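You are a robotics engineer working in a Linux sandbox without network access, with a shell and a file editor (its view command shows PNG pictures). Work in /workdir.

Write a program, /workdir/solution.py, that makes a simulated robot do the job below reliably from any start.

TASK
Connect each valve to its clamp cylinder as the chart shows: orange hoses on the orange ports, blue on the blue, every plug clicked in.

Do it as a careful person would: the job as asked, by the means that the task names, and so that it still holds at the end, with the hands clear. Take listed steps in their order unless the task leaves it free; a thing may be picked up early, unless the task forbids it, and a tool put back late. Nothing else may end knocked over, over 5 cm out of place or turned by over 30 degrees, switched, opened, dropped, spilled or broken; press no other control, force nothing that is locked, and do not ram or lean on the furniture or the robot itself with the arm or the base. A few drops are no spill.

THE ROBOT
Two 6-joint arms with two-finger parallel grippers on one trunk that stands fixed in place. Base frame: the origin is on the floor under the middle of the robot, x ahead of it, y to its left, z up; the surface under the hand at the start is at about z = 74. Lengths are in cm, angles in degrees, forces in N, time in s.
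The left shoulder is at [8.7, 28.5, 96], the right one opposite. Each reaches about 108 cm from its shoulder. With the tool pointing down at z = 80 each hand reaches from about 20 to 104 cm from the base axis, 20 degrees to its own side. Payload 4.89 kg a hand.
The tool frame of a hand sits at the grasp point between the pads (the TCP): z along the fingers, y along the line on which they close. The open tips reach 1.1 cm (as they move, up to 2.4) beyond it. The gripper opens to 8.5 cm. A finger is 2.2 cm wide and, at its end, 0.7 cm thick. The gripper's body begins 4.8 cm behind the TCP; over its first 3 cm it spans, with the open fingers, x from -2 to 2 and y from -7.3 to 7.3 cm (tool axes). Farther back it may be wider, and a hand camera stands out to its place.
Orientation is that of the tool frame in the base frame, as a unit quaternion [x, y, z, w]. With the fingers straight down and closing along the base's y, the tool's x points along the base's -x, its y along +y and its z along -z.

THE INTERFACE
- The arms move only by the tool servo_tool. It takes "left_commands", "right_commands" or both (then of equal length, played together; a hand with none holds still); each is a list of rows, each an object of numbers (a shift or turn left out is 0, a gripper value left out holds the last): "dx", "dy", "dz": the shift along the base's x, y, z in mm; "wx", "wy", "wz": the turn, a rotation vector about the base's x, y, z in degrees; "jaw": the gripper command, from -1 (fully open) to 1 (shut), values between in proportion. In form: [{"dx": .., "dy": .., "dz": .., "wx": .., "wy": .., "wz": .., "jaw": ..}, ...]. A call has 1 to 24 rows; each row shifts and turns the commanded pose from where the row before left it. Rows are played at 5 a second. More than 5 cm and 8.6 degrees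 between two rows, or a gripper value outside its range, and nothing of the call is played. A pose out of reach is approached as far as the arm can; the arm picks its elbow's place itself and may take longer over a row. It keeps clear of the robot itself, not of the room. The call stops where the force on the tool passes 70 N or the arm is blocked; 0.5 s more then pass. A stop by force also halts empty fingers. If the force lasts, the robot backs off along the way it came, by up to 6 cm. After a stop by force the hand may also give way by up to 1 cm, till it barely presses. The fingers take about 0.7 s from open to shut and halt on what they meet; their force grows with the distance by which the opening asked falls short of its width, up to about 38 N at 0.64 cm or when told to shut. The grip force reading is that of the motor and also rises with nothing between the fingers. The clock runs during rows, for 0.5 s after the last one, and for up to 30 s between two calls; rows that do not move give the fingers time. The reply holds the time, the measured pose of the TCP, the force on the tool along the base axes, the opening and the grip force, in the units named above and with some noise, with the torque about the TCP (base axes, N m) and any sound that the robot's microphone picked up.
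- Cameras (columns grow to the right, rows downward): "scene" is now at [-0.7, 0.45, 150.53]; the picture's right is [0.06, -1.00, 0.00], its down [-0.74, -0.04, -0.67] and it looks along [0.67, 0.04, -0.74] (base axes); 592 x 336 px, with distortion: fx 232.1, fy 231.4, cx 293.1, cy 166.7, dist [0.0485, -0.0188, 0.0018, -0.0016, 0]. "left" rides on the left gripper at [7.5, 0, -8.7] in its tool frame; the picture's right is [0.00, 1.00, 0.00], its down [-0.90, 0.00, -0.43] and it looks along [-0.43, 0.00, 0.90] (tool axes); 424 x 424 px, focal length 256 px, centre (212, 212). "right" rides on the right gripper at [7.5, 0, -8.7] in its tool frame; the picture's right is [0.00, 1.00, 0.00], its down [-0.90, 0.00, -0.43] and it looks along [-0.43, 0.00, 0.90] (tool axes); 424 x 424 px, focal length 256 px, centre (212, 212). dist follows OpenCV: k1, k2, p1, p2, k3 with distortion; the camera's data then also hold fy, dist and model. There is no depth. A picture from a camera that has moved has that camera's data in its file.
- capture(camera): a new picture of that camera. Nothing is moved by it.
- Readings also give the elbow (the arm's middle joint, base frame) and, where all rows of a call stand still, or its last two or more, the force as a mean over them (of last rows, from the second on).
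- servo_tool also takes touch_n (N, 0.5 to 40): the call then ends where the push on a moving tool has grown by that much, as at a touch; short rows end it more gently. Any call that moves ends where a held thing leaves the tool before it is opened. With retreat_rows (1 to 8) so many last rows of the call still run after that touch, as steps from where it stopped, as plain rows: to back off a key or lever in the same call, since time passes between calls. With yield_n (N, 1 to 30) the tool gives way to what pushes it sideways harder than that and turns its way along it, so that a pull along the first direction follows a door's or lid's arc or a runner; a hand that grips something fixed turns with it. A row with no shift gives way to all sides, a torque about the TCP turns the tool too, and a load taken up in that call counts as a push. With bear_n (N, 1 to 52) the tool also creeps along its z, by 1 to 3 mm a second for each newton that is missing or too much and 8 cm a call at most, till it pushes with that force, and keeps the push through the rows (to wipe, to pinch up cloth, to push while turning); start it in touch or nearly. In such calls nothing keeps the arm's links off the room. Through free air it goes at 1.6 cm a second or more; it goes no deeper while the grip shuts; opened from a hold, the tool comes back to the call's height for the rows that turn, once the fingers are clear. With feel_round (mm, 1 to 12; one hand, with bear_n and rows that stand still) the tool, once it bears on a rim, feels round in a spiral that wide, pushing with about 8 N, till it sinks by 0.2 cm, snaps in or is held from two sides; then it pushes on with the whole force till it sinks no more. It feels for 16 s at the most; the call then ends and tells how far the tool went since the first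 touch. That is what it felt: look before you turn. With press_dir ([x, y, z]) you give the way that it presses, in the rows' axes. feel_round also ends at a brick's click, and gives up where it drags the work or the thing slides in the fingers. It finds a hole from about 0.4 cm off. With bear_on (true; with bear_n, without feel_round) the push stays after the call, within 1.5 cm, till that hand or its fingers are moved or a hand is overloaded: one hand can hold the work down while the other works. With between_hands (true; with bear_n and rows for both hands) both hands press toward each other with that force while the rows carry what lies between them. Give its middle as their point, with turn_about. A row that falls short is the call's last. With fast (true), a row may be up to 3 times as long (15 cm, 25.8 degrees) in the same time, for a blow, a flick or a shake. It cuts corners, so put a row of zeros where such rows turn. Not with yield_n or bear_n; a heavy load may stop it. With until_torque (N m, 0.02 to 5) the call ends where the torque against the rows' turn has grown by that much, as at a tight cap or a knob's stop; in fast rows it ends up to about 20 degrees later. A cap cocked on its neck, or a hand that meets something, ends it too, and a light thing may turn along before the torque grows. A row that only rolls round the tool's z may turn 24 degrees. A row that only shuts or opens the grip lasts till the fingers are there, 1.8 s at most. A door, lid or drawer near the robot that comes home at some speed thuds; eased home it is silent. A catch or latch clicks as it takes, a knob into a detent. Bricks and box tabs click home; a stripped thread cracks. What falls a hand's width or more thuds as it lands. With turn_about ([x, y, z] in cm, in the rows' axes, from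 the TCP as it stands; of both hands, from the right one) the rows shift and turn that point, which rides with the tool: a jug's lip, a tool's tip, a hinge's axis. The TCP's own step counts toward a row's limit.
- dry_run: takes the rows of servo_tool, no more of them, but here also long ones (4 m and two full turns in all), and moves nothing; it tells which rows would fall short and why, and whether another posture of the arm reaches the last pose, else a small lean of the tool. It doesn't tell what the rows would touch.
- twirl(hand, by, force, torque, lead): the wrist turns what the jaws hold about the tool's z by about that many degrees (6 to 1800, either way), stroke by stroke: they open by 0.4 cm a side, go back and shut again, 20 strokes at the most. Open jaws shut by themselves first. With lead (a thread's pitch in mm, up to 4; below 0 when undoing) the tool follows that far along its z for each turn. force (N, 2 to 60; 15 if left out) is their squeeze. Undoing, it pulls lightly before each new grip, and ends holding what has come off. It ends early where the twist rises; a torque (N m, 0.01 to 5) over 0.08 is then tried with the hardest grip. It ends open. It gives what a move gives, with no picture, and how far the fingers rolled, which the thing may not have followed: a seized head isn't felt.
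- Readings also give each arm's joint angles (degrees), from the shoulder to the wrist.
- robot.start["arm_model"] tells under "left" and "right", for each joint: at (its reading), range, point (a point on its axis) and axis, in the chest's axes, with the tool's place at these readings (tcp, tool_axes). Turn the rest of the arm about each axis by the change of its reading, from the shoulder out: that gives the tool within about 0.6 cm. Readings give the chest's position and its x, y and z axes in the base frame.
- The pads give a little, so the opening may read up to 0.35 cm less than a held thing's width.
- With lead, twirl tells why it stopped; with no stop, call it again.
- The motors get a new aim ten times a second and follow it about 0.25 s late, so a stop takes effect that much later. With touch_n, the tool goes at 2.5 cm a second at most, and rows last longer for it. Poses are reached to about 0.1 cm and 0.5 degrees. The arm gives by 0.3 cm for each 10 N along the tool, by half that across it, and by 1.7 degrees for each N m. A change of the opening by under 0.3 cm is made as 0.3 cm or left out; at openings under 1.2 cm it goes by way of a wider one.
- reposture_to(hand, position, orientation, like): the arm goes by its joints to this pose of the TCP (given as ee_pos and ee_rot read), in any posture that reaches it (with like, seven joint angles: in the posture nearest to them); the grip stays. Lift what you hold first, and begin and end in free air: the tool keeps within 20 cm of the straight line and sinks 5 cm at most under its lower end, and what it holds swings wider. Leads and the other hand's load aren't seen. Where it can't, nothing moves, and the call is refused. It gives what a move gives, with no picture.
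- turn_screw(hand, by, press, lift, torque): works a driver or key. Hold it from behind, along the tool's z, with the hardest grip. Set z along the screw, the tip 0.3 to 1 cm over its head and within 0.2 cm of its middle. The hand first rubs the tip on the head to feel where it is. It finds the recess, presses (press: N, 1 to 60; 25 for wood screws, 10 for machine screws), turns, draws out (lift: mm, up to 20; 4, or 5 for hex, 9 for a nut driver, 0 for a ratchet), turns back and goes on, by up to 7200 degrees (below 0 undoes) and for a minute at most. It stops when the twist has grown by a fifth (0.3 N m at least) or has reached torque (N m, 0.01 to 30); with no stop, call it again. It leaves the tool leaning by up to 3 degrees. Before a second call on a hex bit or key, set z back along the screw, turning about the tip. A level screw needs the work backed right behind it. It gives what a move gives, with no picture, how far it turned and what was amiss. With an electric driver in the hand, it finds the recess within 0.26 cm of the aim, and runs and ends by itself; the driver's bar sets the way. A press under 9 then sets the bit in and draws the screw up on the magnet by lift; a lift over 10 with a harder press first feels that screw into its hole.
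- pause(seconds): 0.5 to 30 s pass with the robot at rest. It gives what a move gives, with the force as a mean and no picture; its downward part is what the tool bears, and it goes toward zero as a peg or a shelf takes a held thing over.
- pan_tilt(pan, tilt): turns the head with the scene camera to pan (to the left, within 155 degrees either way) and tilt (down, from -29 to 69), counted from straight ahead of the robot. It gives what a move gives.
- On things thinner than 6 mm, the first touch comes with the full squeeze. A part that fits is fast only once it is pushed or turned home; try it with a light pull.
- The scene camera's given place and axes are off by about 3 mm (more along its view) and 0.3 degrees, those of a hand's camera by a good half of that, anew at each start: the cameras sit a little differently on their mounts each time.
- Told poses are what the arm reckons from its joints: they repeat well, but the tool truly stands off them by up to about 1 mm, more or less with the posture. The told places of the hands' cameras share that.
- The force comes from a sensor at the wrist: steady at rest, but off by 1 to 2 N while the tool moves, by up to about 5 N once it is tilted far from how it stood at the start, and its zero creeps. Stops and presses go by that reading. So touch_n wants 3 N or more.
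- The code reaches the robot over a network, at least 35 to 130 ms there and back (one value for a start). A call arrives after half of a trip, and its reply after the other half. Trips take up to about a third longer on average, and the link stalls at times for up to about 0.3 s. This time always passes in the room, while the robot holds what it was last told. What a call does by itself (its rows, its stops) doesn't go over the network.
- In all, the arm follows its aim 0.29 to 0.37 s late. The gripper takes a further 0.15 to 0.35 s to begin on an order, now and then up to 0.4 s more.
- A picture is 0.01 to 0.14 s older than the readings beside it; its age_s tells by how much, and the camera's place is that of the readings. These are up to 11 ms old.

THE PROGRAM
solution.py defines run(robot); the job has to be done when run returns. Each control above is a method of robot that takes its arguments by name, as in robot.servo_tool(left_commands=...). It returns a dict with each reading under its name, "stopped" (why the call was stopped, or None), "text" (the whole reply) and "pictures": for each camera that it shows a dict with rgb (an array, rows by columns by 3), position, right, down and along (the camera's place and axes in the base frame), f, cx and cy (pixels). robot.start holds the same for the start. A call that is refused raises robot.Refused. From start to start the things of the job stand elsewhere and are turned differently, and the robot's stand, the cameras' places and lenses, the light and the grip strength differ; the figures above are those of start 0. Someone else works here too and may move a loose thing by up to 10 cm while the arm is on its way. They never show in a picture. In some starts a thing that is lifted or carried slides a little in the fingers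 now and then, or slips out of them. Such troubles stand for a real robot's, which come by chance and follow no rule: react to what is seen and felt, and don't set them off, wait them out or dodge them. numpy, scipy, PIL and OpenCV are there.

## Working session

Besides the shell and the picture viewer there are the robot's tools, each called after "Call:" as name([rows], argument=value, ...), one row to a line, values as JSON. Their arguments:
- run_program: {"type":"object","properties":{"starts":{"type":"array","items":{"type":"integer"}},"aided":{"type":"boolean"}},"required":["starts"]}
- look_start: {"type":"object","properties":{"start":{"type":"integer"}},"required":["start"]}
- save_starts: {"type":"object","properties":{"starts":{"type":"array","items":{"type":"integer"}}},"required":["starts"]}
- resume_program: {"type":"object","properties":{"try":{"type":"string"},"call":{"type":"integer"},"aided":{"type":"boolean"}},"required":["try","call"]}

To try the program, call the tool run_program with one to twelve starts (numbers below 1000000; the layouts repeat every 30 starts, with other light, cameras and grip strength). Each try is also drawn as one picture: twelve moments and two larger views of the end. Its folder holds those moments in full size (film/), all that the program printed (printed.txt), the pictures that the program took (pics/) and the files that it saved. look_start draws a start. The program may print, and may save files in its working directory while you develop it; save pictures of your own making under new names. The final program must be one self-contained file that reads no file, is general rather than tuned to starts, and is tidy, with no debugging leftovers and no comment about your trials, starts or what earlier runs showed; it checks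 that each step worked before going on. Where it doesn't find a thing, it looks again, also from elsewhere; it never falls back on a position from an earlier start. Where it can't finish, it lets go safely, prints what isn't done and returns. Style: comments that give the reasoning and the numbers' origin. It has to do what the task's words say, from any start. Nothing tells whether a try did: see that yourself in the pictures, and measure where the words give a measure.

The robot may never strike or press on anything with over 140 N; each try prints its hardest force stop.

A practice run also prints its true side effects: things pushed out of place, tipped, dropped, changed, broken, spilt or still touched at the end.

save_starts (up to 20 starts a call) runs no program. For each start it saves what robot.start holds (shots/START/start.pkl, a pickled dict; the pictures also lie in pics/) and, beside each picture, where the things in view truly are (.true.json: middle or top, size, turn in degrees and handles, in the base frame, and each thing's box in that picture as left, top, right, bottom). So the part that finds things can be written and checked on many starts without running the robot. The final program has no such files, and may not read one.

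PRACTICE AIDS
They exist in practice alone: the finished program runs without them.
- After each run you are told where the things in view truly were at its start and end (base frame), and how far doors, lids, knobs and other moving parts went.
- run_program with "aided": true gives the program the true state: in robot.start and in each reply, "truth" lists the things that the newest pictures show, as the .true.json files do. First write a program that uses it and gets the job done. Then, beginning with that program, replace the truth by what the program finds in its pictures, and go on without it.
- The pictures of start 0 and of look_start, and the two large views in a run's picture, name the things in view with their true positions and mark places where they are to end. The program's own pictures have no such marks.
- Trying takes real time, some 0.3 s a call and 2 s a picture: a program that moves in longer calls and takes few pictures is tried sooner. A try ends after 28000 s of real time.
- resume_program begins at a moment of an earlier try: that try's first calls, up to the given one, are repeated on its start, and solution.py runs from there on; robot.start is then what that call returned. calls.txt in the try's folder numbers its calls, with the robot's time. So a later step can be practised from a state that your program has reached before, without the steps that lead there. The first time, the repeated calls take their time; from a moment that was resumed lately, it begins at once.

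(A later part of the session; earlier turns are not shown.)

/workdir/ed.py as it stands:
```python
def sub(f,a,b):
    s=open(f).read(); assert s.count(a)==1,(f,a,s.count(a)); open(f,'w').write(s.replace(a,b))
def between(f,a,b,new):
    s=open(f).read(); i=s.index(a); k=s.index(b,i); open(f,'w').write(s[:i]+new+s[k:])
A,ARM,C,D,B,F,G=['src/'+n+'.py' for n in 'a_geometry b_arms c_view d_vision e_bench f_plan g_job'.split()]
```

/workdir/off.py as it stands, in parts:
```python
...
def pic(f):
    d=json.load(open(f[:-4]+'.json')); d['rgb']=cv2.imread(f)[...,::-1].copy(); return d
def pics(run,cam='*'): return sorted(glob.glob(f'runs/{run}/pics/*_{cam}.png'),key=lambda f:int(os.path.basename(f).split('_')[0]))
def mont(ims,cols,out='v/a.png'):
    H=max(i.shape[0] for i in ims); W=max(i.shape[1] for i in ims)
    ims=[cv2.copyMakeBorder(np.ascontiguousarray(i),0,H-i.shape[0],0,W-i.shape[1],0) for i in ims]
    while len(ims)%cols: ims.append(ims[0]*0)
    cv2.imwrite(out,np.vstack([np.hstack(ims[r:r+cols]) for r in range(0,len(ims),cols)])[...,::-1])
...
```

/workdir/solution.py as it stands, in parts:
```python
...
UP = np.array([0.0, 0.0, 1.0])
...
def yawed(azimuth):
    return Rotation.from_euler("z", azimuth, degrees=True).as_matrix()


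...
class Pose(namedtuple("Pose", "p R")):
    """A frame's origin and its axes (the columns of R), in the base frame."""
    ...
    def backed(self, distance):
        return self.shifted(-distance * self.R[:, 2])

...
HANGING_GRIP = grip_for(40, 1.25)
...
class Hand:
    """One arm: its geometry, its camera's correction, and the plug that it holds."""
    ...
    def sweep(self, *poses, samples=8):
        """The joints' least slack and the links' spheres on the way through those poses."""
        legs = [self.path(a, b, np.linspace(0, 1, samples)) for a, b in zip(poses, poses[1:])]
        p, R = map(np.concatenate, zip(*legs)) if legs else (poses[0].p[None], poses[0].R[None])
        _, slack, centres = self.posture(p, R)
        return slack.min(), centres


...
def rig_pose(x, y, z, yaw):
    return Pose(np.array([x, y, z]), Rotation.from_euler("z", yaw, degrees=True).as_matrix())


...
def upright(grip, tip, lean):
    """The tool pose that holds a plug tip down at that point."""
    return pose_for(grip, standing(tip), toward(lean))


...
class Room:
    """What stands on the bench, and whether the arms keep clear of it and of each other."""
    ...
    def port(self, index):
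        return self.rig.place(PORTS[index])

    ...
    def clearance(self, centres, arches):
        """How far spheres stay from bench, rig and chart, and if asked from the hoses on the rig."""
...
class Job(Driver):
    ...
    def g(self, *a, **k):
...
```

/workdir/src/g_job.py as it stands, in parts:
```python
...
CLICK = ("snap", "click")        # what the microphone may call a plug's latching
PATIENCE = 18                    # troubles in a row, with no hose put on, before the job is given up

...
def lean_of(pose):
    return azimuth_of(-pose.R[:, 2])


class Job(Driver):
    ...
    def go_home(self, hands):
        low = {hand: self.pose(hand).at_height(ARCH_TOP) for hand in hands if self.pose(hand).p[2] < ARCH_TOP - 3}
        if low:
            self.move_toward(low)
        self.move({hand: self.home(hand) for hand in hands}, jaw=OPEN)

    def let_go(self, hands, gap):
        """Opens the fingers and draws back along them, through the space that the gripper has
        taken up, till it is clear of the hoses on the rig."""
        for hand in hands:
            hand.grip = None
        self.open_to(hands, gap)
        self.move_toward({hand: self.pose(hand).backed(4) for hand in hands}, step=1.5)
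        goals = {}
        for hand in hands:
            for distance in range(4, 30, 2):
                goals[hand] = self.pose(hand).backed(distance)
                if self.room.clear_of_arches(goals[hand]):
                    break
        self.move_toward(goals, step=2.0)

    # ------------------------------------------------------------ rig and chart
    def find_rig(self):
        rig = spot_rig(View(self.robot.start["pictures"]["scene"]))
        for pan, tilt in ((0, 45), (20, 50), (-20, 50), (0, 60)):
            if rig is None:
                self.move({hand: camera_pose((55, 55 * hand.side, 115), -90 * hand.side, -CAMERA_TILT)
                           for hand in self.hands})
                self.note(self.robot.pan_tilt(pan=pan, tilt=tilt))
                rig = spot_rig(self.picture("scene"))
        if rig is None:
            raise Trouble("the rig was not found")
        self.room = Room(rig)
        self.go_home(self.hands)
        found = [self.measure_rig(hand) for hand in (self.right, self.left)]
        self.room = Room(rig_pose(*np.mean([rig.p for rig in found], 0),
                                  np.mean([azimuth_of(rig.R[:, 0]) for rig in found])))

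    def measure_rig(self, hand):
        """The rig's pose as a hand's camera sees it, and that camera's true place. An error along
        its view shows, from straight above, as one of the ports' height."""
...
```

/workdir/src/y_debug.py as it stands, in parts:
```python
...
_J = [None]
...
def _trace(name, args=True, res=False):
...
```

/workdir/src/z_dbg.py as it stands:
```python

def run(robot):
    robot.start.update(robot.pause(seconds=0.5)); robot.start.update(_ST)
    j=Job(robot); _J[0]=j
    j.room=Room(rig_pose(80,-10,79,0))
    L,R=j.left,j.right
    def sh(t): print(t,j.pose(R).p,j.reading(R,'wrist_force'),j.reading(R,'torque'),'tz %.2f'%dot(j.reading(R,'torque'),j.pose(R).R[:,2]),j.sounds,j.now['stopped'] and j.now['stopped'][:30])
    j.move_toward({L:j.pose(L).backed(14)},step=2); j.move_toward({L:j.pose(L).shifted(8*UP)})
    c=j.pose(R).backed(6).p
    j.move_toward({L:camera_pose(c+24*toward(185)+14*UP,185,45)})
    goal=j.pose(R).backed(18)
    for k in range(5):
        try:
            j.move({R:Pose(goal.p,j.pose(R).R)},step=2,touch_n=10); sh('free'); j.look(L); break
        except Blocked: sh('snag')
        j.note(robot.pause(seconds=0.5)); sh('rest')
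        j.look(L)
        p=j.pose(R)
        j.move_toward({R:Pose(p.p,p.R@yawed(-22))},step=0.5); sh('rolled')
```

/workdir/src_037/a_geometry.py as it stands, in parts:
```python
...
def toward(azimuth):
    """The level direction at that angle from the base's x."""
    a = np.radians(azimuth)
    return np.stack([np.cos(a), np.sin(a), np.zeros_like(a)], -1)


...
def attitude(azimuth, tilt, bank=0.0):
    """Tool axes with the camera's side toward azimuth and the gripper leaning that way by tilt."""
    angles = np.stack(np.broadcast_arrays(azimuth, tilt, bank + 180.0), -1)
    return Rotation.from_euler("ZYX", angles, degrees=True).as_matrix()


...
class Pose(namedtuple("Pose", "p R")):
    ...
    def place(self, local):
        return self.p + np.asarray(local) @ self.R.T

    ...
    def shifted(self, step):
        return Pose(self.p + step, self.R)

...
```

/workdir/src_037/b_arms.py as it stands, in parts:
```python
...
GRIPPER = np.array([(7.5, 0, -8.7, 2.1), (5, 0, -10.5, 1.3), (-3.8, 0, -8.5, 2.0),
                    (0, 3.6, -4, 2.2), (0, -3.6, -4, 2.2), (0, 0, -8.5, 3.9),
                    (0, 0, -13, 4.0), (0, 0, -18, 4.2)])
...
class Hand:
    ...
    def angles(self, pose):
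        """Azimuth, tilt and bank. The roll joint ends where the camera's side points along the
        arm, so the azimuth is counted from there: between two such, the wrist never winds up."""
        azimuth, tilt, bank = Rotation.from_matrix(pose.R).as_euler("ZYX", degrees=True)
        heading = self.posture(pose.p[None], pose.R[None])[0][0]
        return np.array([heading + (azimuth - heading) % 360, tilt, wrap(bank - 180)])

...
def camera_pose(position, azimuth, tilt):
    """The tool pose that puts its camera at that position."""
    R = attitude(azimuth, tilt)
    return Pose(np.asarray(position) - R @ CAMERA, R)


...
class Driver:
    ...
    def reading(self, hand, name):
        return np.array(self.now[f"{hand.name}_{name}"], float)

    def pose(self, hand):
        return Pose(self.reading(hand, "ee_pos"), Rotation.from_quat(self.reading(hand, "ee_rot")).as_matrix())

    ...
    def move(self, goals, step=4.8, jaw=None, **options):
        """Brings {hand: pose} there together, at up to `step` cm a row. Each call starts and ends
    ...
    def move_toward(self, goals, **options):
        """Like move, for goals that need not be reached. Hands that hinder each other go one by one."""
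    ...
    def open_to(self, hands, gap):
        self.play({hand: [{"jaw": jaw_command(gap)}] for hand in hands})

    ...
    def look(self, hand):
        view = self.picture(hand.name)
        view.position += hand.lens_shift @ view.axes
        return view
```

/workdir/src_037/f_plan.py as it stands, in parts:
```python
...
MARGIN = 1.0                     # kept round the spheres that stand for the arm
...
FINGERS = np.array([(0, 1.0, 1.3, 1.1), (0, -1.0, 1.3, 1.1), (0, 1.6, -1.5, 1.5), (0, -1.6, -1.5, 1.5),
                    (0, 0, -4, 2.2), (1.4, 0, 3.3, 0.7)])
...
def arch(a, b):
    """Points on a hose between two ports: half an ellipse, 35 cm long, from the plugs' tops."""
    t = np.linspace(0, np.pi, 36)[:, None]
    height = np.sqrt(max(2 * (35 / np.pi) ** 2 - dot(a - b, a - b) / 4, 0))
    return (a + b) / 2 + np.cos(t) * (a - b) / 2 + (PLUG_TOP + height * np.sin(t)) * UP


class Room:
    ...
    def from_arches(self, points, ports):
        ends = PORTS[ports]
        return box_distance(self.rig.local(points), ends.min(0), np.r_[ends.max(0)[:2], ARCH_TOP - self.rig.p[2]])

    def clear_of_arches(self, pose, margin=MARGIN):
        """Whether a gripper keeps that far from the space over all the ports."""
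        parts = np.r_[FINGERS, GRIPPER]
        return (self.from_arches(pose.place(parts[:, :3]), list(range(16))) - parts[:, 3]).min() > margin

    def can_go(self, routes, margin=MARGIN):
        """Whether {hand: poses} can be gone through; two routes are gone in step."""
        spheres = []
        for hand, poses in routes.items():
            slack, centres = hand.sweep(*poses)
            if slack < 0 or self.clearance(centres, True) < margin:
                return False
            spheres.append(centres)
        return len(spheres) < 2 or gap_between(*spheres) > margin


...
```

```bash
cd /workdir; cat > t36.py <<'EOF'
from off import *
from solution import *
import pickle
st=pickle.load(open('shots/68/start.pkl','rb')); h=Hand('right',st)
for x,y in product((75,80,90),(-10,0,10)):
    room=Room(rig_pose(x,y,79,0)); room.chart=(-25,25)
    for port,lean in((4,270),(4,285),(4,300),(5,270)):
        p=upright(HANGING_GRIP,room.port(port)-1.4*UP,lean); g=p.backed(18); p=p.backed(3.5)
        out=[]
        for k in range(8):
            R=p.R@yawed(-15*k)
            s,c=h.sweep(Pose(p.p,R),Pose(g.p,R))
            out.append('%4.0f/%4.1f'%(s,room.clearance(c,False)))
        print(x,y,port,lean,*out)
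EOF
python t36.py
```

```text
75 -10 4 270   30/ 5.5   30/ 5.6   30/ 5.3   22/ 4.9    7/ 4.5   -8/ 4.3   -8/ 4.2    7/ 4.3
75 -10 4 285   32/ 5.4   32/ 5.6   21/ 5.2    6/ 4.4   -9/ 4.2   -4/ 4.3   11/ 4.2   26/ 4.3
75 -10 4 300   26/ 4.8   22/ 3.5    7/ 2.6   -8/ 2.1   -3/ 2.2   12/ 2.8   26/ 3.8   26/ 4.3
75 -10 5 270   30/ 6.5   30/ 5.9   30/ 5.3   19/ 4.9    4/ 4.5   -9/ 4.3   -4/ 4.2   11/ 4.3
75 0 4 270   30/ 5.5   30/ 5.6   30/ 5.3   30/ 4.9   18/ 4.5    3/ 4.3  -15/ 4.2   -3/ 4.3
75 0 4 285   31/ 5.4   31/ 5.6   30/ 5.2   15/ 4.4    0/ 4.2  -15/ 4.3    1/ 4.2   16/ 4.3
75 0 4 300   22/ 4.8   22/ 3.5   15/ 2.6   -0/ 2.1  -15/ 2.2    4/ 2.8   19/ 3.8   22/ 4.3
75 0 5 270   30/ 6.5   30/ 5.9   30/ 5.3   29/ 4.9   14/ 4.5   -1/ 4.3  -15/ 4.2    1/ 4.3
75 10 4 270   30/ 5.5   30/ 5.6   30/ 5.3   30/ 4.9   29/ 4.5   14/ 4.3   -1/ 4.2  -15/ 4.3
75 10 4 285   30/ 5.4   30/ 5.6   30/ 5.2   25/ 4.4   10/ 4.2   -5/ 4.3   -8/ 4.2    7/ 4.3
75 10 4 300   13/ 4.8   13/ 3.5   13/ 2.6    8/ 2.1   -7/ 2.2   -5/ 2.8   10/ 3.8   13/ 4.3
75 10 5 270   30/ 6.5   30/ 5.9   30/ 5.3   30/ 4.9   25/ 4.5   10/ 4.3   -5/ 4.2  -10/ 4.3
80 -10 4 270   30/ 5.5   30/ 5.6   30/ 5.3   23/ 4.9    8/ 4.5   -7/ 4.3   -8/ 4.2    7/ 4.3
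80 -10 4 285   32/ 5.4   32/ 5.6   22/ 5.2    7/ 4.4   -8/ 4.2   -4/ 4.3   11/ 4.2   26/ 4.3
80 -10 4 300   -6/ 4.8   -6/ 3.5   -6/ 2.6   -8/ 2.1   -6/ 2.2   -6/ 2.8   -6/ 3.8   -6/ 4.3
80 -10 5 270   30/ 6.5   30/ 5.9   30/ 5.3   20/ 4.9    5/ 4.5  -15/ 4.3   -4/ 4.2   11/ 4.3
80 0 4 270   30/ 5.5   30/ 5.6   30/ 5.3   30/ 4.9   18/ 4.5    3/ 4.3  -15/ 4.2   -3/ 4.3
80 0 4 285   31/ 5.4   31/ 5.6   30/ 5.2   15/ 4.4    0/ 4.2  -15/ 4.3    2/ 4.2   17/ 4.3
80 0 4 300  -15/ 4.8  -15/ 3.5  -15/ 2.6  -15/ 2.1  -15/ 2.2  -15/ 2.8  -15/ 3.8  -15/ 4.3
80 0 5 270   30/ 6.5   30/ 5.9   30/ 5.3   30/ 4.9   15/ 4.5   -0/ 4.3  -15/ 4.2    1/ 4.3
80 10 4 270   30/ 5.5   30/ 5.6   30/ 5.3   30/ 4.9   28/ 4.5   13/ 4.3   -2/ 4.2  -15/ 4.3
80 10 4 285   28/ 5.4   28/ 5.6   28/ 5.2   24/ 4.4    9/ 4.2   -6/ 4.3   -7/ 4.2    8/ 4.3
80 10 4 300  -15/ 4.8  -15/ 3.5  -15/ 2.6  -15/ 2.1  -15/ 2.2  -15/ 2.8  -15/ 3.8  -15/ 4.3
80 10 5 270   30/ 6.5   30/ 5.9   30/ 5.3   30/ 4.9   25/ 4.5   10/ 4.3   -5/ 4.2   -9/ 4.3
90 -10 4 270   30/ 5.5   30/ 5.6   30/ 5.3   25/ 4.9   10/ 4.5   -5/ 4.3   -8/ 4.2    7/ 4.3
90 -10 4 285  -15/ 5.4  -15/ 5.6  -15/ 5.2  -15/ 4.4  -15/ 4.2  -15/ 4.3  -15/ 4.2  -15/ 4.3
90 -10 4 300  -15/ 4.8  -15/ 3.5  -15/ 2.6  -15/ 2.1  -15/ 2.2  -15/ 2.8  -15/ 3.8  -15/ 4.3
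90 -10 5 270   29/ 6.5   29/ 5.9   29/ 5.3   22/ 4.9    7/ 4.5   -8/ 4.3   -5/ 4.2   10/ 4.3
90 0 4 270   28/ 5.5   28/ 5.6   28/ 5.3   28/ 4.9   19/ 4.5    4/ 4.3  -15/ 4.2   -2/ 4.3
90 0 4 285  -15/ 5.4  -15/ 5.6  -15/ 5.2  -15/ 4.4  -15/ 4.2  -15/ 4.3  -15/ 4.2  -15/ 4.3
90 0 4 300  -15/ 4.8  -15/ 3.5  -15/ 2.6  -15/ 2.1  -15/ 2.2  -15/ 2.8  -15/ 3.8  -15/ 4.3
90 0 5 270   29/ 6.5   29/ 5.9   29/ 5.3   29/ 4.9   15/ 4.5    0/ 4.3  -15/ 4.2    1/ 4.3
90 10 4 270   15/ 5.5   15/ 5.6   15/ 5.3   15/ 4.9   15/ 4.5   12/ 4.3   -3/ 4.2  -15/ 4.3
90 10 4 285  -15/ 5.4  -15/ 5.6  -15/ 5.2  -15/ 4.4  -15/ 4.2  -15/ 4.3  -15/ 4.2  -15/ 4.3
90 10 4 300  -15/ 4.8  -15/ 3.5  -15/ 2.6  -15/ 2.1  -15/ 2.2  -15/ 2.8  -15/ 3.8  -15/ 4.3
90 10 5 270   21/ 6.5   21/ 5.9   21/ 5.3   21/ 4.9   21/ 4.5    9/ 4.3   -6/ 4.2   -7/ 4.3
```

```bash
cd /workdir; tail -24 runs/042_start68/calls.txt | tr '\n' ';'; python -c "
from off import *
for f in pics('042_start68'): print(f, pic(f).keys()); break"
```

```text
407 771.8 s servo_tool;408 773.5 s servo_tool;409 774.5 s pause;410 777.4 s servo_tool;411 778.6 s servo_tool;412 780.3 s servo_tool;413 782.8 s servo_tool;414 783.8 s pause;415 783.8 s capture;416 785.9 s servo_tool;417 787.5 s servo_tool;418 788.5 s pause;419 788.6 s capture;420 790.4 s servo_tool;421 791.9 s servo_tool;422 793.0 s pause;423 793.0 s capture;424 794.8 s servo_tool;425 798.0 s servo_tool;426 799.1 s pause;427 799.1 s capture;428 800.8 s servo_tool;429 806.2 s servo_tool;430 806.2 s capture;runs/042_start68/pics/463_left.png dict_keys(['position', 'right', 'down', 'along', 'f', 'cx', 'cy', 'age_s', 'rgb'])
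```

```bash
cd /workdir; sed -i "s/j.sounds,j.now\['stopped'\] and j.now\['stopped'\]\[:30\])/j.now['right_joint angles'],R.angles(j.pose(R)).round(),j.pose(R).R[:,2])/" src/z_dbg.py; ./build.sh "src/y_debug.py src/z_st68.py src/z_dbg.py"
```

```text
(no output)
```

Call:
resume_program(try="037_start68", call=408)

```text
start 68: the program ran to its end; ended at 806 s after 22 calls; force stops 0; side effects: none; picture: runs/043_start68/film.png
truly, at the start (base frame, cm): orange air hose middle [51.0, -43.3, 74.4]; orange hose plug middle [45.5, -33.4, 74.8], turned 17.0 degrees; orange hose plug middle [49.9, -32.1, 74.8], turned 17.0 degrees; blue air hose middle [59.2, 27.1, 74.7]; blue hose plug middle [51.9, 18.6, 74.8], turned 151.0 degrees; blue hose plug middle [55.5, 16.6, 74.9], turned 148.0 degrees; orange air hose middle [62.4, 24.0, 76.2]; orange hose plug middle [62.9, 13.2, 74.8], turned -164.0 degrees; orange hose plug middle [66.8, 14.0, 75.0], turned 115.0 degrees; blue air hose middle [64.7, -43.7, 74.6]; blue hose plug middle [61.6, -32.8, 74.8], turned 6.0 degrees; blue hose plug middle [64.3, -32.9, 74.9], turned 16.0 degrees; orange air hose middle [70.2, -42.1, 74.7]; orange hose plug middle [71.0, -31.3, 74.8], turned -17.0 degrees; orange hose plug middle [74.1, -31.5, 74.8], turned -10.0 degrees; blue air hose middle [72.6, 21.3, 74.4]
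truly, at the end (base frame, cm): orange air hose middle [75.5, -1.1, 91.0]; orange hose plug middle [79.9, -4.5, 80.1], turned 165.0 degrees; orange hose plug middle [70.8, 2.0, 80.1], turned 134.0 degrees; blue air hose middle [71.7, -6.8, 89.9]; blue hose plug middle [79.9, -0.7, 80.1], turned -137.0 degrees; orange air hose middle [77.4, -18.4, 90.3]; orange hose plug middle [79.9, -12.0, 80.2], turned -5.0 degrees; orange hose plug middle [70.8, -21.9, 80.2], turned 72.0 degrees; blue air hose middle [64.8, -43.7, 74.6]; blue hose plug middle [61.6, -32.9, 74.8], turned 7.0 degrees; blue hose plug middle [64.3, -33.0, 74.9], turned 16.0 degrees; orange air hose middle [70.2, -42.1, 74.7]; orange hose plug middle [71.0, -31.3, 74.8], turned -17.0 degrees; orange hose plug middle [74.1, -31.5, 74.8], turned -10.0 degrees; blue air hose middle [72.6, 21.3, 74.4]; blue hose plug middle [73.0, 10.0, 74.8], turned -167.0 degrees
snag [ 80.66 -14.99  83.79] [-1.8  1.3 -3.4] [ 0.   -0.15 -0.02] tz -0.08 [-1.0, 52.3, 0.0, 64.0, 103.1, 51.9, -110.6] [285.  40.  -0.] [-0.17  0.62 -0.77]
rest [ 80.71 -14.94  83.82] [-2.2  1.4 -4. ] [ 0.02 -0.2  -0.07] tz -0.07 [-1.0, 52.4, 0.0, 63.8, 103.1, 51.9, -110.6] [285.  40.  -0.] [-0.17  0.62 -0.77]
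rolled [ 80.79 -14.91  83.93] [-0.2  0.6 -1.2] [ 0.   -0.04  0.  ] tz -0.02 [-0.9, 52.4, 0.0, 63.5, 102.9, 52.3, -132.4] [313.  36.  17.] [-0.17  0.61 -0.77]
snag [ 80.82 -15.41  84.34] [-1.5  2.3 -5.3] [-0.02 -0.13 -0.04] tz -0.05 [-1.2, 52.0, 0.0, 63.5, 102.4, 52.5, -132.7] [313.  36.  17.] [-0.17  0.61 -0.77]
rest [ 80.89 -15.32  84.34] [-1.2  1.8 -5. ] [ 0.03 -0.11 -0.03] tz -0.05 [-1.1, 52.1, 0.0, 63.3, 102.3, 52.5, -132.6] [313.  36.  17.] [-0.17  0.61 -0.77]
rolled [ 80.91 -15.38  84.52] [ 0.4  0.2 -0.7] [0.04 0.03 0.03] tz -0.01 [-1.3, 52.1, 0.0, 63.1, 101.8, 52.1, -155.0] [337.  28.  30.] [-0.17  0.62 -0.77]
snag [ 81.   -15.8   84.92] [-0.7  2.1 -4.7] [ 0.02 -0.19 -0.04] tz -0.09 [-1.7, 51.4, 0.0, 63.9, 102.5, 51.9, -155.2] [337.  27.  31.] [-0.16  0.62 -0.77]
rest [ 81.03 -15.8   84.91] [-1.3  1.8 -5.9] [ 0.11 -0.28 -0.09] tz -0.12 [-1.6, 51.6, 0.0, 63.4, 102.0, 52.0, -155.4] [337.  27.  30.] [-0.16  0.62 -0.77]
rolled [ 81.09 -15.59  85.05] [ 1.1 -0.5 -0.3] [0.09 0.09 0.05] tz 0.00 [-1.3, 51.4, 0.0, 63.6, 102.8, 52.7, -175.1] [355.  15.  36.] [-0.15  0.61 -0.78]
snag [ 81.46 -17.13  86.44] [-0.6 -1.  -7.7] [ 0.22 -0.63  0.05] tz -0.25 [-0.4, 42.1, 0.0, 92.9, 164.4, 60.3, -108.3] [301.  15.  38.] [ 0.43  0.49 -0.76]
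rest [ 81.42 -17.11  86.44] [-0.8 -1.7 -9.5] [ 0.3  -0.81  0.11] tz -0.35 [-0.4, 42.0, 0.0, 92.8, 163.9, 60.4, -108.0] [301.  15.  38.] [ 0.43  0.49 -0.76]
rolled [ 81.36 -17.12  86.65] [ 0.  -0.1 -1.4] [ 0.1  -0.07 -0.05] tz 0.05 [-0.1, 41.6, 0.0, 92.4, 162.4, 61.4, -129.3] [317.   1.  39.] [ 0.42  0.48 -0.77]
free [ 83.34 -24.26  95.73] [-0.1  0.1 -1.5] [ 0.09 -0.08 -0.06] tz 0.05 [-6.2, 34.3, 0.0, 88.0, 147.6, 58.7, -135.5] [317.   1.  39.] [ 0.42  0.48 -0.77]
```

```bash
cd /workdir; cat > src/z_dbg.py <<'EOF'

def run(robot):
    robot.start.update(robot.pause(seconds=0.5)); robot.start.update(_ST)
    j=Job(robot); _J[0]=j
    j.room=Room(rig_pose(80,-10,79,0))
    L,R=j.left,j.right
    def sh(t): print(t,j.pose(R).p,j.reading(R,'wrist_force'),j.now['right_joint angles'][-1],R.angles(j.pose(R)).round(),j.sounds)
    j.move_toward({L:j.pose(L).backed(14)},step=2); j.move_toward({L:j.pose(L).shifted(8*UP)})
    c=j.pose(R).backed(6).p
    j.move_toward({L:camera_pose(c+20*toward(150)+17*UP,150,42)})
    seat=j.pose(R); piv=seat.place(HANGING_GRIP.centre)
    def P(yaw,pitch,roll,out=0,back=0.7):
        Rn=attitude(285+yaw,40+pitch)@yawed(roll)
        return Pose(piv-Rn@HANGING_GRIP.centre,Rn).backed(back).shifted(out*toward(285+yaw))
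    for m in MANS:
        route=[P(*w) for w in m]
        try:
            for q in route: j.move({R:q},step=1,touch_n=10,until_torque=1.0)
            sh(('at',m)); j.look(L)
            j.move({R:j.pose(R).backed(16)},step=2,touch_n=10); sh('FREE'); j.look(L); break
        except Blocked: sh('snag')
        for q in route[::-1]+[P(0,0,0)]: j.move_toward({R:q},step=1)
MANS=[[(0,0,-40)],[(0,10,0,0),(0,10,0,3)],[(0,10,-35,0),(0,10,-35,3)],[(-25,0,-40)],[(-25,8,-40),(-25,8,-40,3)],[(0,-20,0),(0,-20,0,5)],[(25,0,0),(25,0,0,3)]]
EOF
./build.sh "src/y_debug.py src/z_st68.py src/z_dbg.py"
```

```text
(no output)
```

Call:
resume_program(try="037_start68", call=408)

```text
start 68: the program ran to its end; ended at 811 s after 21 calls; force stops 0; side effects: none; picture: runs/044_start68/film.png
truly, at the start (base frame, cm): orange air hose middle [51.0, -43.3, 74.4]; orange hose plug middle [45.5, -33.4, 74.8], turned 17.0 degrees; orange hose plug middle [49.9, -32.1, 74.8], turned 17.0 degrees; blue air hose middle [59.2, 27.1, 74.7]; blue hose plug middle [51.9, 18.6, 74.8], turned 151.0 degrees; blue hose plug middle [55.5, 16.6, 74.9], turned 148.0 degrees; orange air hose middle [62.4, 24.0, 76.2]; orange hose plug middle [62.9, 13.2, 74.8], turned -164.0 degrees; orange hose plug middle [66.8, 14.0, 75.0], turned 115.0 degrees; blue air hose middle [64.7, -43.7, 74.6]; blue hose plug middle [61.6, -32.8, 74.8], turned 6.0 degrees; blue hose plug middle [64.3, -32.9, 74.9], turned 16.0 degrees; orange air hose middle [70.2, -42.1, 74.7]; orange hose plug middle [71.0, -31.3, 74.8], turned -17.0 degrees; orange hose plug middle [74.1, -31.5, 74.8], turned -10.0 degrees; blue air hose middle [72.6, 21.3, 74.4]
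truly, at the end (base frame, cm): orange air hose middle [75.5, -1.1, 91.0]; orange hose plug middle [79.9, -4.5, 80.1], turned 165.0 degrees; orange hose plug middle [70.8, 2.0, 80.1], turned 134.0 degrees; blue air hose middle [71.7, -6.8, 89.9]; blue hose plug middle [64.2, -14.0, 80.1], turned -165.0 degrees; blue hose plug middle [79.9, -0.7, 80.1], turned -137.0 degrees; orange air hose middle [78.1, -18.9, 89.9]; orange hose plug middle [79.9, -12.0, 80.2], turned -8.0 degrees; orange hose plug middle [70.9, -22.0, 80.2], turned 74.0 degrees; blue air hose middle [64.8, -43.7, 74.6]; blue hose plug middle [61.6, -32.9, 74.8], turned 7.0 degrees; blue hose plug middle [64.3, -33.0, 74.9], turned 16.0 degrees; orange air hose middle [70.2, -42.1, 74.7]; orange hose plug middle [71.0, -31.3, 74.8], turned -17.0 degrees; orange hose plug middle [74.1, -31.5, 74.8], turned -10.0 degrees; blue air hose middle [72.6, 21.3, 74.4]
('at', [(0, 0, -40)]) [ 80.42 -13.47  82.17] [ 0.8 -0.1  0.2] -148.9 [333.  29.  28.] []
snag [ 80.95 -15.58  84.64] [-1.4  1.  -4.6] -150.8 [333.  29.  29.] []
('at', [(0, 10, 0, 0), (0, 10, 0, 3)]) [ 81.15 -16.66  82.09] [-1.3  2.  -2.7] -118.7 [285.  50.   0.] []
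snag [ 81.21 -17.31  82.54] [-2.2  3.4 -4.3] -119.0 [285.  49.   0.] []
('at', [(0, 10, -35, 0), (0, 10, -35, 3)]) [ 81.26 -16.68  82.14] [ 0.7 -0.3  0. ] -153.6 [332.  39.  34.] []
FREE [ 84.43 -28.45  92.48] [ 0.6 -1.  -0.1] -163.7 [332.  39.  34.] []
```

```bash
cd /workdir; python -c "
from off import *
fs=pics('044_start68'); print(fs)
mont([cv2.resize(pic(f)['rgb'][40:340,62:362],None,fx=2,fy=2,interpolation=cv2.INTER_CUBIC) for f in fs[:6]],2)
"
```

```text
['runs/044_start68/pics/462_left.png', 'runs/044_start68/pics/468_left.png', 'runs/044_start68/pics/475_left.png', 'runs/044_start68/pics/477_left.png']
```

View /workdir/v/a.png

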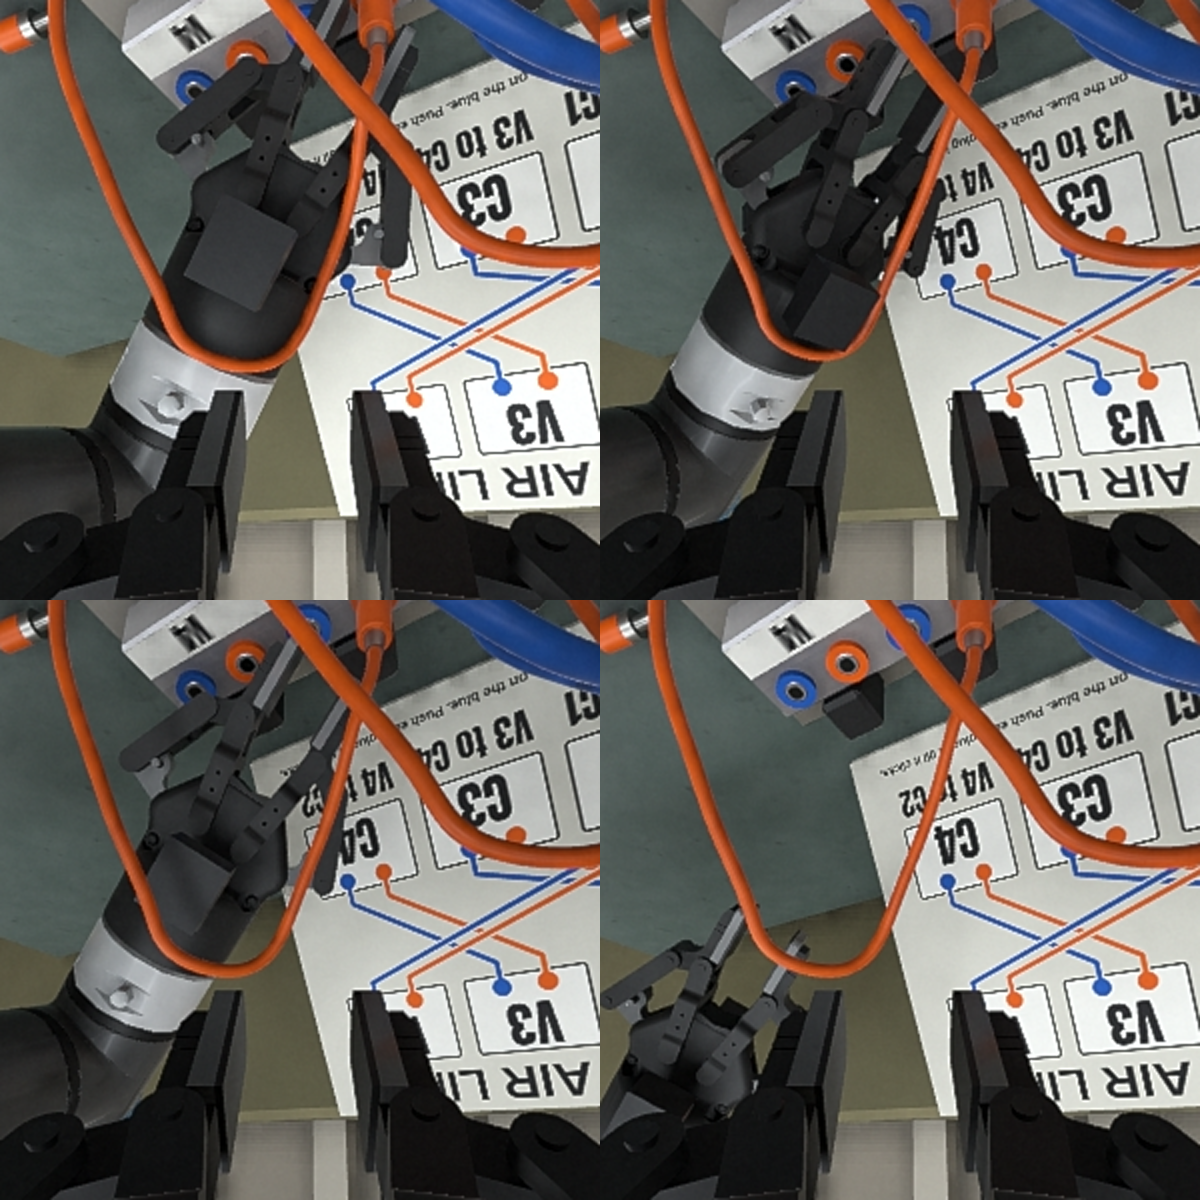

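```bash
cd /workdir; python - <<'EOF'
from ed import *
between(G,"    def let_go(self, hands, gap):","    # ------------------------------------------------------------ rig and chart",'''    def let_go(self, hands, gap):
        """Opens the fingers and draws back along them, through the space that the gripper has taken up."""
        for hand in hands:
            hand.grip = None
        self.open_to(hands, gap)
        goals = {hand: self.room.clear_behind(self.pose(hand)) for hand in hands}
        try:
            self.move(goals, step=1.5, touch_n=SNAG)
        except Blocked:
            for hand, goal in goals.items():
                if not self.glide(hand, goal) and not self.duck_out(hand):
                    self.move_toward({hand: goal}, step=1.0)

    def glide(self, hand, *poses):
        """Goes gently through those poses, as far as the arm reaches. Tells whether nothing held it back."""
        for pose in poses:
            self.move_toward({hand: pose}, step=1.5, touch_n=SNAG, until_torque=1.0)
            if self.now["stopped"]:
                return False
        return True

    def duck_out(self, hand):
        """An arch that leans over a gripper may catch on the box on its back, which stands out by 2.5 cm.
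        The hand gives the hose slack, rolls that box aside, and dips it under the arch."""
        slack = self.pose(hand).backed(-2)
        for roll in (35 * hand.side, -35 * hand.side):
            ducked = Pose(slack.p, slack.R @ Rotation.from_euler("YZ", (-10, roll), degrees=True).as_matrix())
            aside = ducked.shifted(3 * toward(lean_of(slack)))
            route = slack, ducked, aside, self.room.clear_behind(aside)
            if hand.sweep(*route[:3])[0] > 0 and self.glide(hand, *route):
                return True
        return False

''')
between(F,"    def clear_of_arches(self, pose, margin=MARGIN):","    def can_go(",'''    def clear_behind(self, pose):
        """The pose, back along the fingers, at which a gripper has left the space over all the ports."""
        parts = np.r_[FINGERS, GRIPPER]
        for distance in range(8, 34, 2):
            gaps = self.from_arches(pose.backed(distance).place(parts[:, :3]), list(range(16))) - parts[:, 3]
            if gaps.min() > MARGIN:
                break
        return pose.backed(distance)

''')
sub(G,'''PATIENCE = 18 ''','''SNAG = 10                        # N: more than a slack hose can pull, and far less than a latch holds
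PATIENCE = 18 ''')
EOF
grep -n "clear_of_arches" src/*.py
cat >> src/y_debug.py <<'EOF'
_trace("duck_out", True, True)
EOF
cat > src/z_dbg.py <<'EOF'

def run(robot):
    robot.start.update(robot.pause(seconds=0.5)); robot.start.update(_ST)
    j=Job(robot); _J[0]=j
    j.room=Room(rig_pose(80,-10,79,0))
    j.let_go(j.hands,2.7)
    j.go_home(j.hands)
    print(j.sounds)
EOF
./build.sh "src/y_debug.py src/z_st68.py src/z_dbg.py"
```

```text
(no output)
```

Call:
resume_program(try="037_start68", call=408)

```text
start 68: the program ran to its end; ended at 809 s after 12 calls; force stops 0; side effects: none; picture: runs/045_start68/film.png
truly, at the start (base frame, cm): orange air hose middle [51.0, -43.3, 74.4]; orange hose plug middle [45.5, -33.4, 74.8], turned 17.0 degrees; orange hose plug middle [49.9, -32.1, 74.8], turned 17.0 degrees; blue air hose middle [59.2, 27.1, 74.7]; blue hose plug middle [51.9, 18.6, 74.8], turned 151.0 degrees; blue hose plug middle [55.5, 16.6, 74.9], turned 148.0 degrees; orange air hose middle [62.4, 24.0, 76.2]; orange hose plug middle [62.9, 13.2, 74.8], turned -164.0 degrees; orange hose plug middle [66.8, 14.0, 75.0], turned 115.0 degrees; blue air hose middle [64.7, -43.7, 74.6]; blue hose plug middle [61.6, -32.8, 74.8], turned 6.0 degrees; blue hose plug middle [64.3, -32.9, 74.9], turned 16.0 degrees; orange air hose middle [70.2, -42.1, 74.7]; orange hose plug middle [71.0, -31.3, 74.8], turned -17.0 degrees; orange hose plug middle [74.1, -31.5, 74.8], turned -10.0 degrees; blue air hose middle [72.6, 21.3, 74.4]
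truly, at the end (base frame, cm): orange air hose middle [75.5, -1.1, 91.0]; blue air hose middle [71.7, -6.8, 89.9]; blue hose plug middle [64.2, -14.0, 80.1], turned -165.0 degrees; orange air hose middle [78.0, -18.7, 90.0]; orange hose plug middle [79.9, -12.0, 80.2], turned -5.0 degrees; orange hose plug middle [70.9, -22.0, 80.2], turned 74.0 degrees; blue air hose middle [64.8, -43.7, 74.6]; blue hose plug middle [61.6, -32.9, 74.8], turned 7.0 degrees; blue hose plug middle [64.3, -33.0, 74.9], turned 16.0 degrees; orange air hose middle [70.2, -42.1, 74.7]; orange hose plug middle [71.0, -31.3, 74.8], turned -17.0 degrees; orange hose plug middle [74.1, -31.5, 74.8], turned -10.0 degrees; blue air hose middle [72.6, 21.3, 74.4]; blue hose plug middle [73.0, 10.0, 74.8], turned -167.0 degrees; blue hose plug middle [77.4, 11.1, 74.8], turned -166.0 degrees; orange air hose middle [76.5, -6.3, 90.1]
[]
```

```bash
cd /workdir; cut -c1-230 runs/045_start68/log.txt; cat t20.py; sed -n 1,12p src/g_job.py
```

```text
 774.5 let_go 
 777.9    play left {'touch_n': 10} | stopped in row 6 (right hand) touch |  F [ 1.2  0.9 -0.1] tcp [ 67.61 -21.11  84.3 ]
 777.9    play right {'touch_n': 10} | stopped in row 6 (right hand) touch |  F [-1.9  1.4 -3.3] tcp [ 80.68 -14.9   83.74]
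 783.9    play left {'touch_n': 10, 'until_torque': 1.0} | None |  F [ 2.2  1.1 -1. ] tcp [ 60.2  -19.06  94.79]
 785.5    play right {'touch_n': 10, 'until_torque': 1.0} | stopped in row 4 (right hand) touch |  F [-3.3  1.5 -6. ] tcp [ 80.72 -15.13  83.96]
 785.5 duck_out (right)
 786.9    play right {'touch_n': 10, 'until_torque': 1.0} | None |  F [ 0.2 -0.7  0.2] tcp [ 80.52 -13.97  82.68]
 790.0    play right {'touch_n': 10, 'until_torque': 1.0} | None |  F [ 0.2 -0.5 -0.1] tcp [ 80.33 -13.86  82.45]
 791.9    play right {'touch_n': 10, 'until_torque': 1.0} | None |  F [ 0.3 -0.3  0.3] tcp [ 81.18 -16.8   82.43]
 796.7    play right {'touch_n': 10, 'until_torque': 1.0} | None |  F [ 0.5 -0.5 -0.4] tcp [ 83.14 -24.19  88.8 ]
 796.7   -> True
# offline smoke test with a fake robot that follows the rows; pictures from an earlier run
from off import *
import pickle,time
import solution
from solution import *
class Fake:
    class Refused(Exception): pass
    def __init__(s,k):
        s.start=pickle.load(open(f'shots/{k}/start.pkl','rb')); s.now={k:v for k,v in s.start.items() if k!='pictures'}; s.now['time_s']=0
    def dry_run(s,**k):
        assert all(len(r)<=24 for r in k.values()); return {'text':'every row is in reach'}
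    def servo_tool(s,**k):
        n=s.now=dict(s.now); n['stopped']=None; n['heard']=None
        for h in('left','right'):
            rows=k.get(h+'_commands',[]); assert len(rows)<=24
            for r in rows:
                d=np.array([r.get(a,0) for a in('dx','dy','dz')]); w=np.array([r.get(a,0) for a in('wx','wy','wz')]); assert np.linalg.norm(d)<=50 and np.linalg.norm(w)<=8.6,(d,w)
                if k.get('touch_n')==19: d=d*.56; n['heard']='snap'; n['stopped']='touch'
                n[h+'_ee_pos']=np.array(n[h+'_ee_pos'])+d/10; n[h+'_ee_rot']=(Rotation.from_rotvec(w,degrees=True)*Rotation.from_quat(n[h+'_ee_rot'])).as_quat()
                if 'jaw' in r: n[h+'_finger_gap']=max(1.6,(1-r['jaw'])/2*8.52)
        n['time_s']+=.6+.2*max(len(k.get(h+'_commands',[])) for h in('left','right'))
        return n
SB=survey_bench
for s in map(int,sys.argv[1:]):
    if os.path.exists('log.txt'): os.remove('log.txt')
    j=Job(Fake(s)); solution._J[0]=j; j.room=Room(rig_pose(*RIG[s],79,0)); loose=[]
    links,m=read_chart(View(pic(pics(f'013_start{s}','left')[2])),j.room.rig); j.room.chart=(m-21,m+21); j.order=Order(j.room,j.hands,links)
    for h in j.hands: loose+=survey_bench(View(pic(pics(f'013_start{s}',h.name)[1])),j.room.rig)
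    j.go_home(j.hands); j.look=lambda h:h; j.loose=loose
    solution.survey_bench=lambda h,r:[l for l in j.left_over if (l.plug.centre[1]>RIG[s][1])==(h.side>0)]
    solution.plug_near=lambda v,c,g,w:g; F=solution.fit_plug; solution.fit_plug=lambda v,c,g,*a:g; j.find_port=lambda h,i:j.room.port(i); solution.shows_seated=lambda *a:True; solution.shows_open=lambda *a:False; solution.fit_rig=lambda v,r,*a:(r,0)
    j.draw_out=lambda *a:False; j.left_over=loose; p0=j.pick
    def pick(): p0(); j.left_over=j.loose
    j.pick=pick; t=time.time(); j.work(); print(s,RIG[s],len(loose),'done',len(j.done()),j.now['time_s'],round(time.time()-t,1))
    print('  ',*[re.sub(r'.*Pick\(([-\d.]+),Loose.*\],(\d),side(-?1),(w.),(x.)\),(.)[a-z]+,Grasp\(([0-9.]+),slant(-?\d+).*\n',r'\6\2\4\5(\1,\8)',l) for l in open('log.txt') if 'Pick' in l])
    solution.fit_plug=F
# ---------------------------------------------------------------- the job
CARRY = TABLE + 18               # a plug's tip at this height lets the other hang clear of the rig
AIRING = TABLE + 33              # and at this height even if the hose hangs straight down
FRONT = -33                      # along the rig's x: room for both hands between the robot and the rig
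CLICK = ("snap", "click")        # what the microphone may call a plug's latching
SNAG = 10                        # N: more than a slack hose can pull, and far less than a latch holds
PATIENCE = 18                    # troubles in a row, with no hose put on, before the job is given up

# Where to try for a port's hole: (toward the gripper, across). The hole takes a tip from 0.2 cm off.
# The pads fix a plug across their plane but not within it, so the search runs mostly that way.
PROBES = ((0, 0), (-0.25, 0), (0.25, 0), (0, 0.22), (0, -0.22), (-0.5, 0), (0.5, 0))
```

```bash
cd /workdir; ./build.sh; awk 'length>120{print FILENAME": "FNR": "length}' solution.py; python -m pyflakes solution.py 2>&1 | head; python - <<'EOF'
import ast,re
src=open('/workdir/solution.py').read()
t=ast.parse(src)
names=set()
for n in ast.walk(t):
    if isinstance(n,(ast.FunctionDef,ast.ClassDef)): names.add(n.name)
    if isinstance(n,ast.alias): names.add(n.asname or n.name)
for n in t.body:
    if isinstance(n,ast.Assign):
        for x in ast.walk(n.targets[0]):
            if isinstance(x,ast.Name): names.add(x.id)
for n in sorted(names):
    if len(re.findall(r'\b'+n+r'\b',src))<2: print('unused',n)
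print(len(src.splitlines()))
EOF
./build.sh src/y_debug.py; timeout 500 python t20.py 7 29 2>&1 | cut -c1-250
```

```text
python3.13: No module named pyflakes
1652
7 [90. -0.] 16 done 8 640.9999999999995 1.7
   r1w1x1(-1.4,36) l0w1x0(0.6,36) r1w1x0(0.1,36) l0w0x0(1.1,36) r0w0x0(1.1,36) l1w1x0(0.1,36) r0w0x0(1.5,36) r1w0x0(1.2,36)
29 [85.  5.] 15 done 8 713.8 9.1
   l1w0x0(-25.4,70) l0w1x1(-1.4,42) l0w1x0(0.5,36) l1w1x0(0.7,36) r0w1x0(0.1,36) l1w0x1(5.2,42) r0w1x0(0.7,36) r1w0x0(9.3,78)
```

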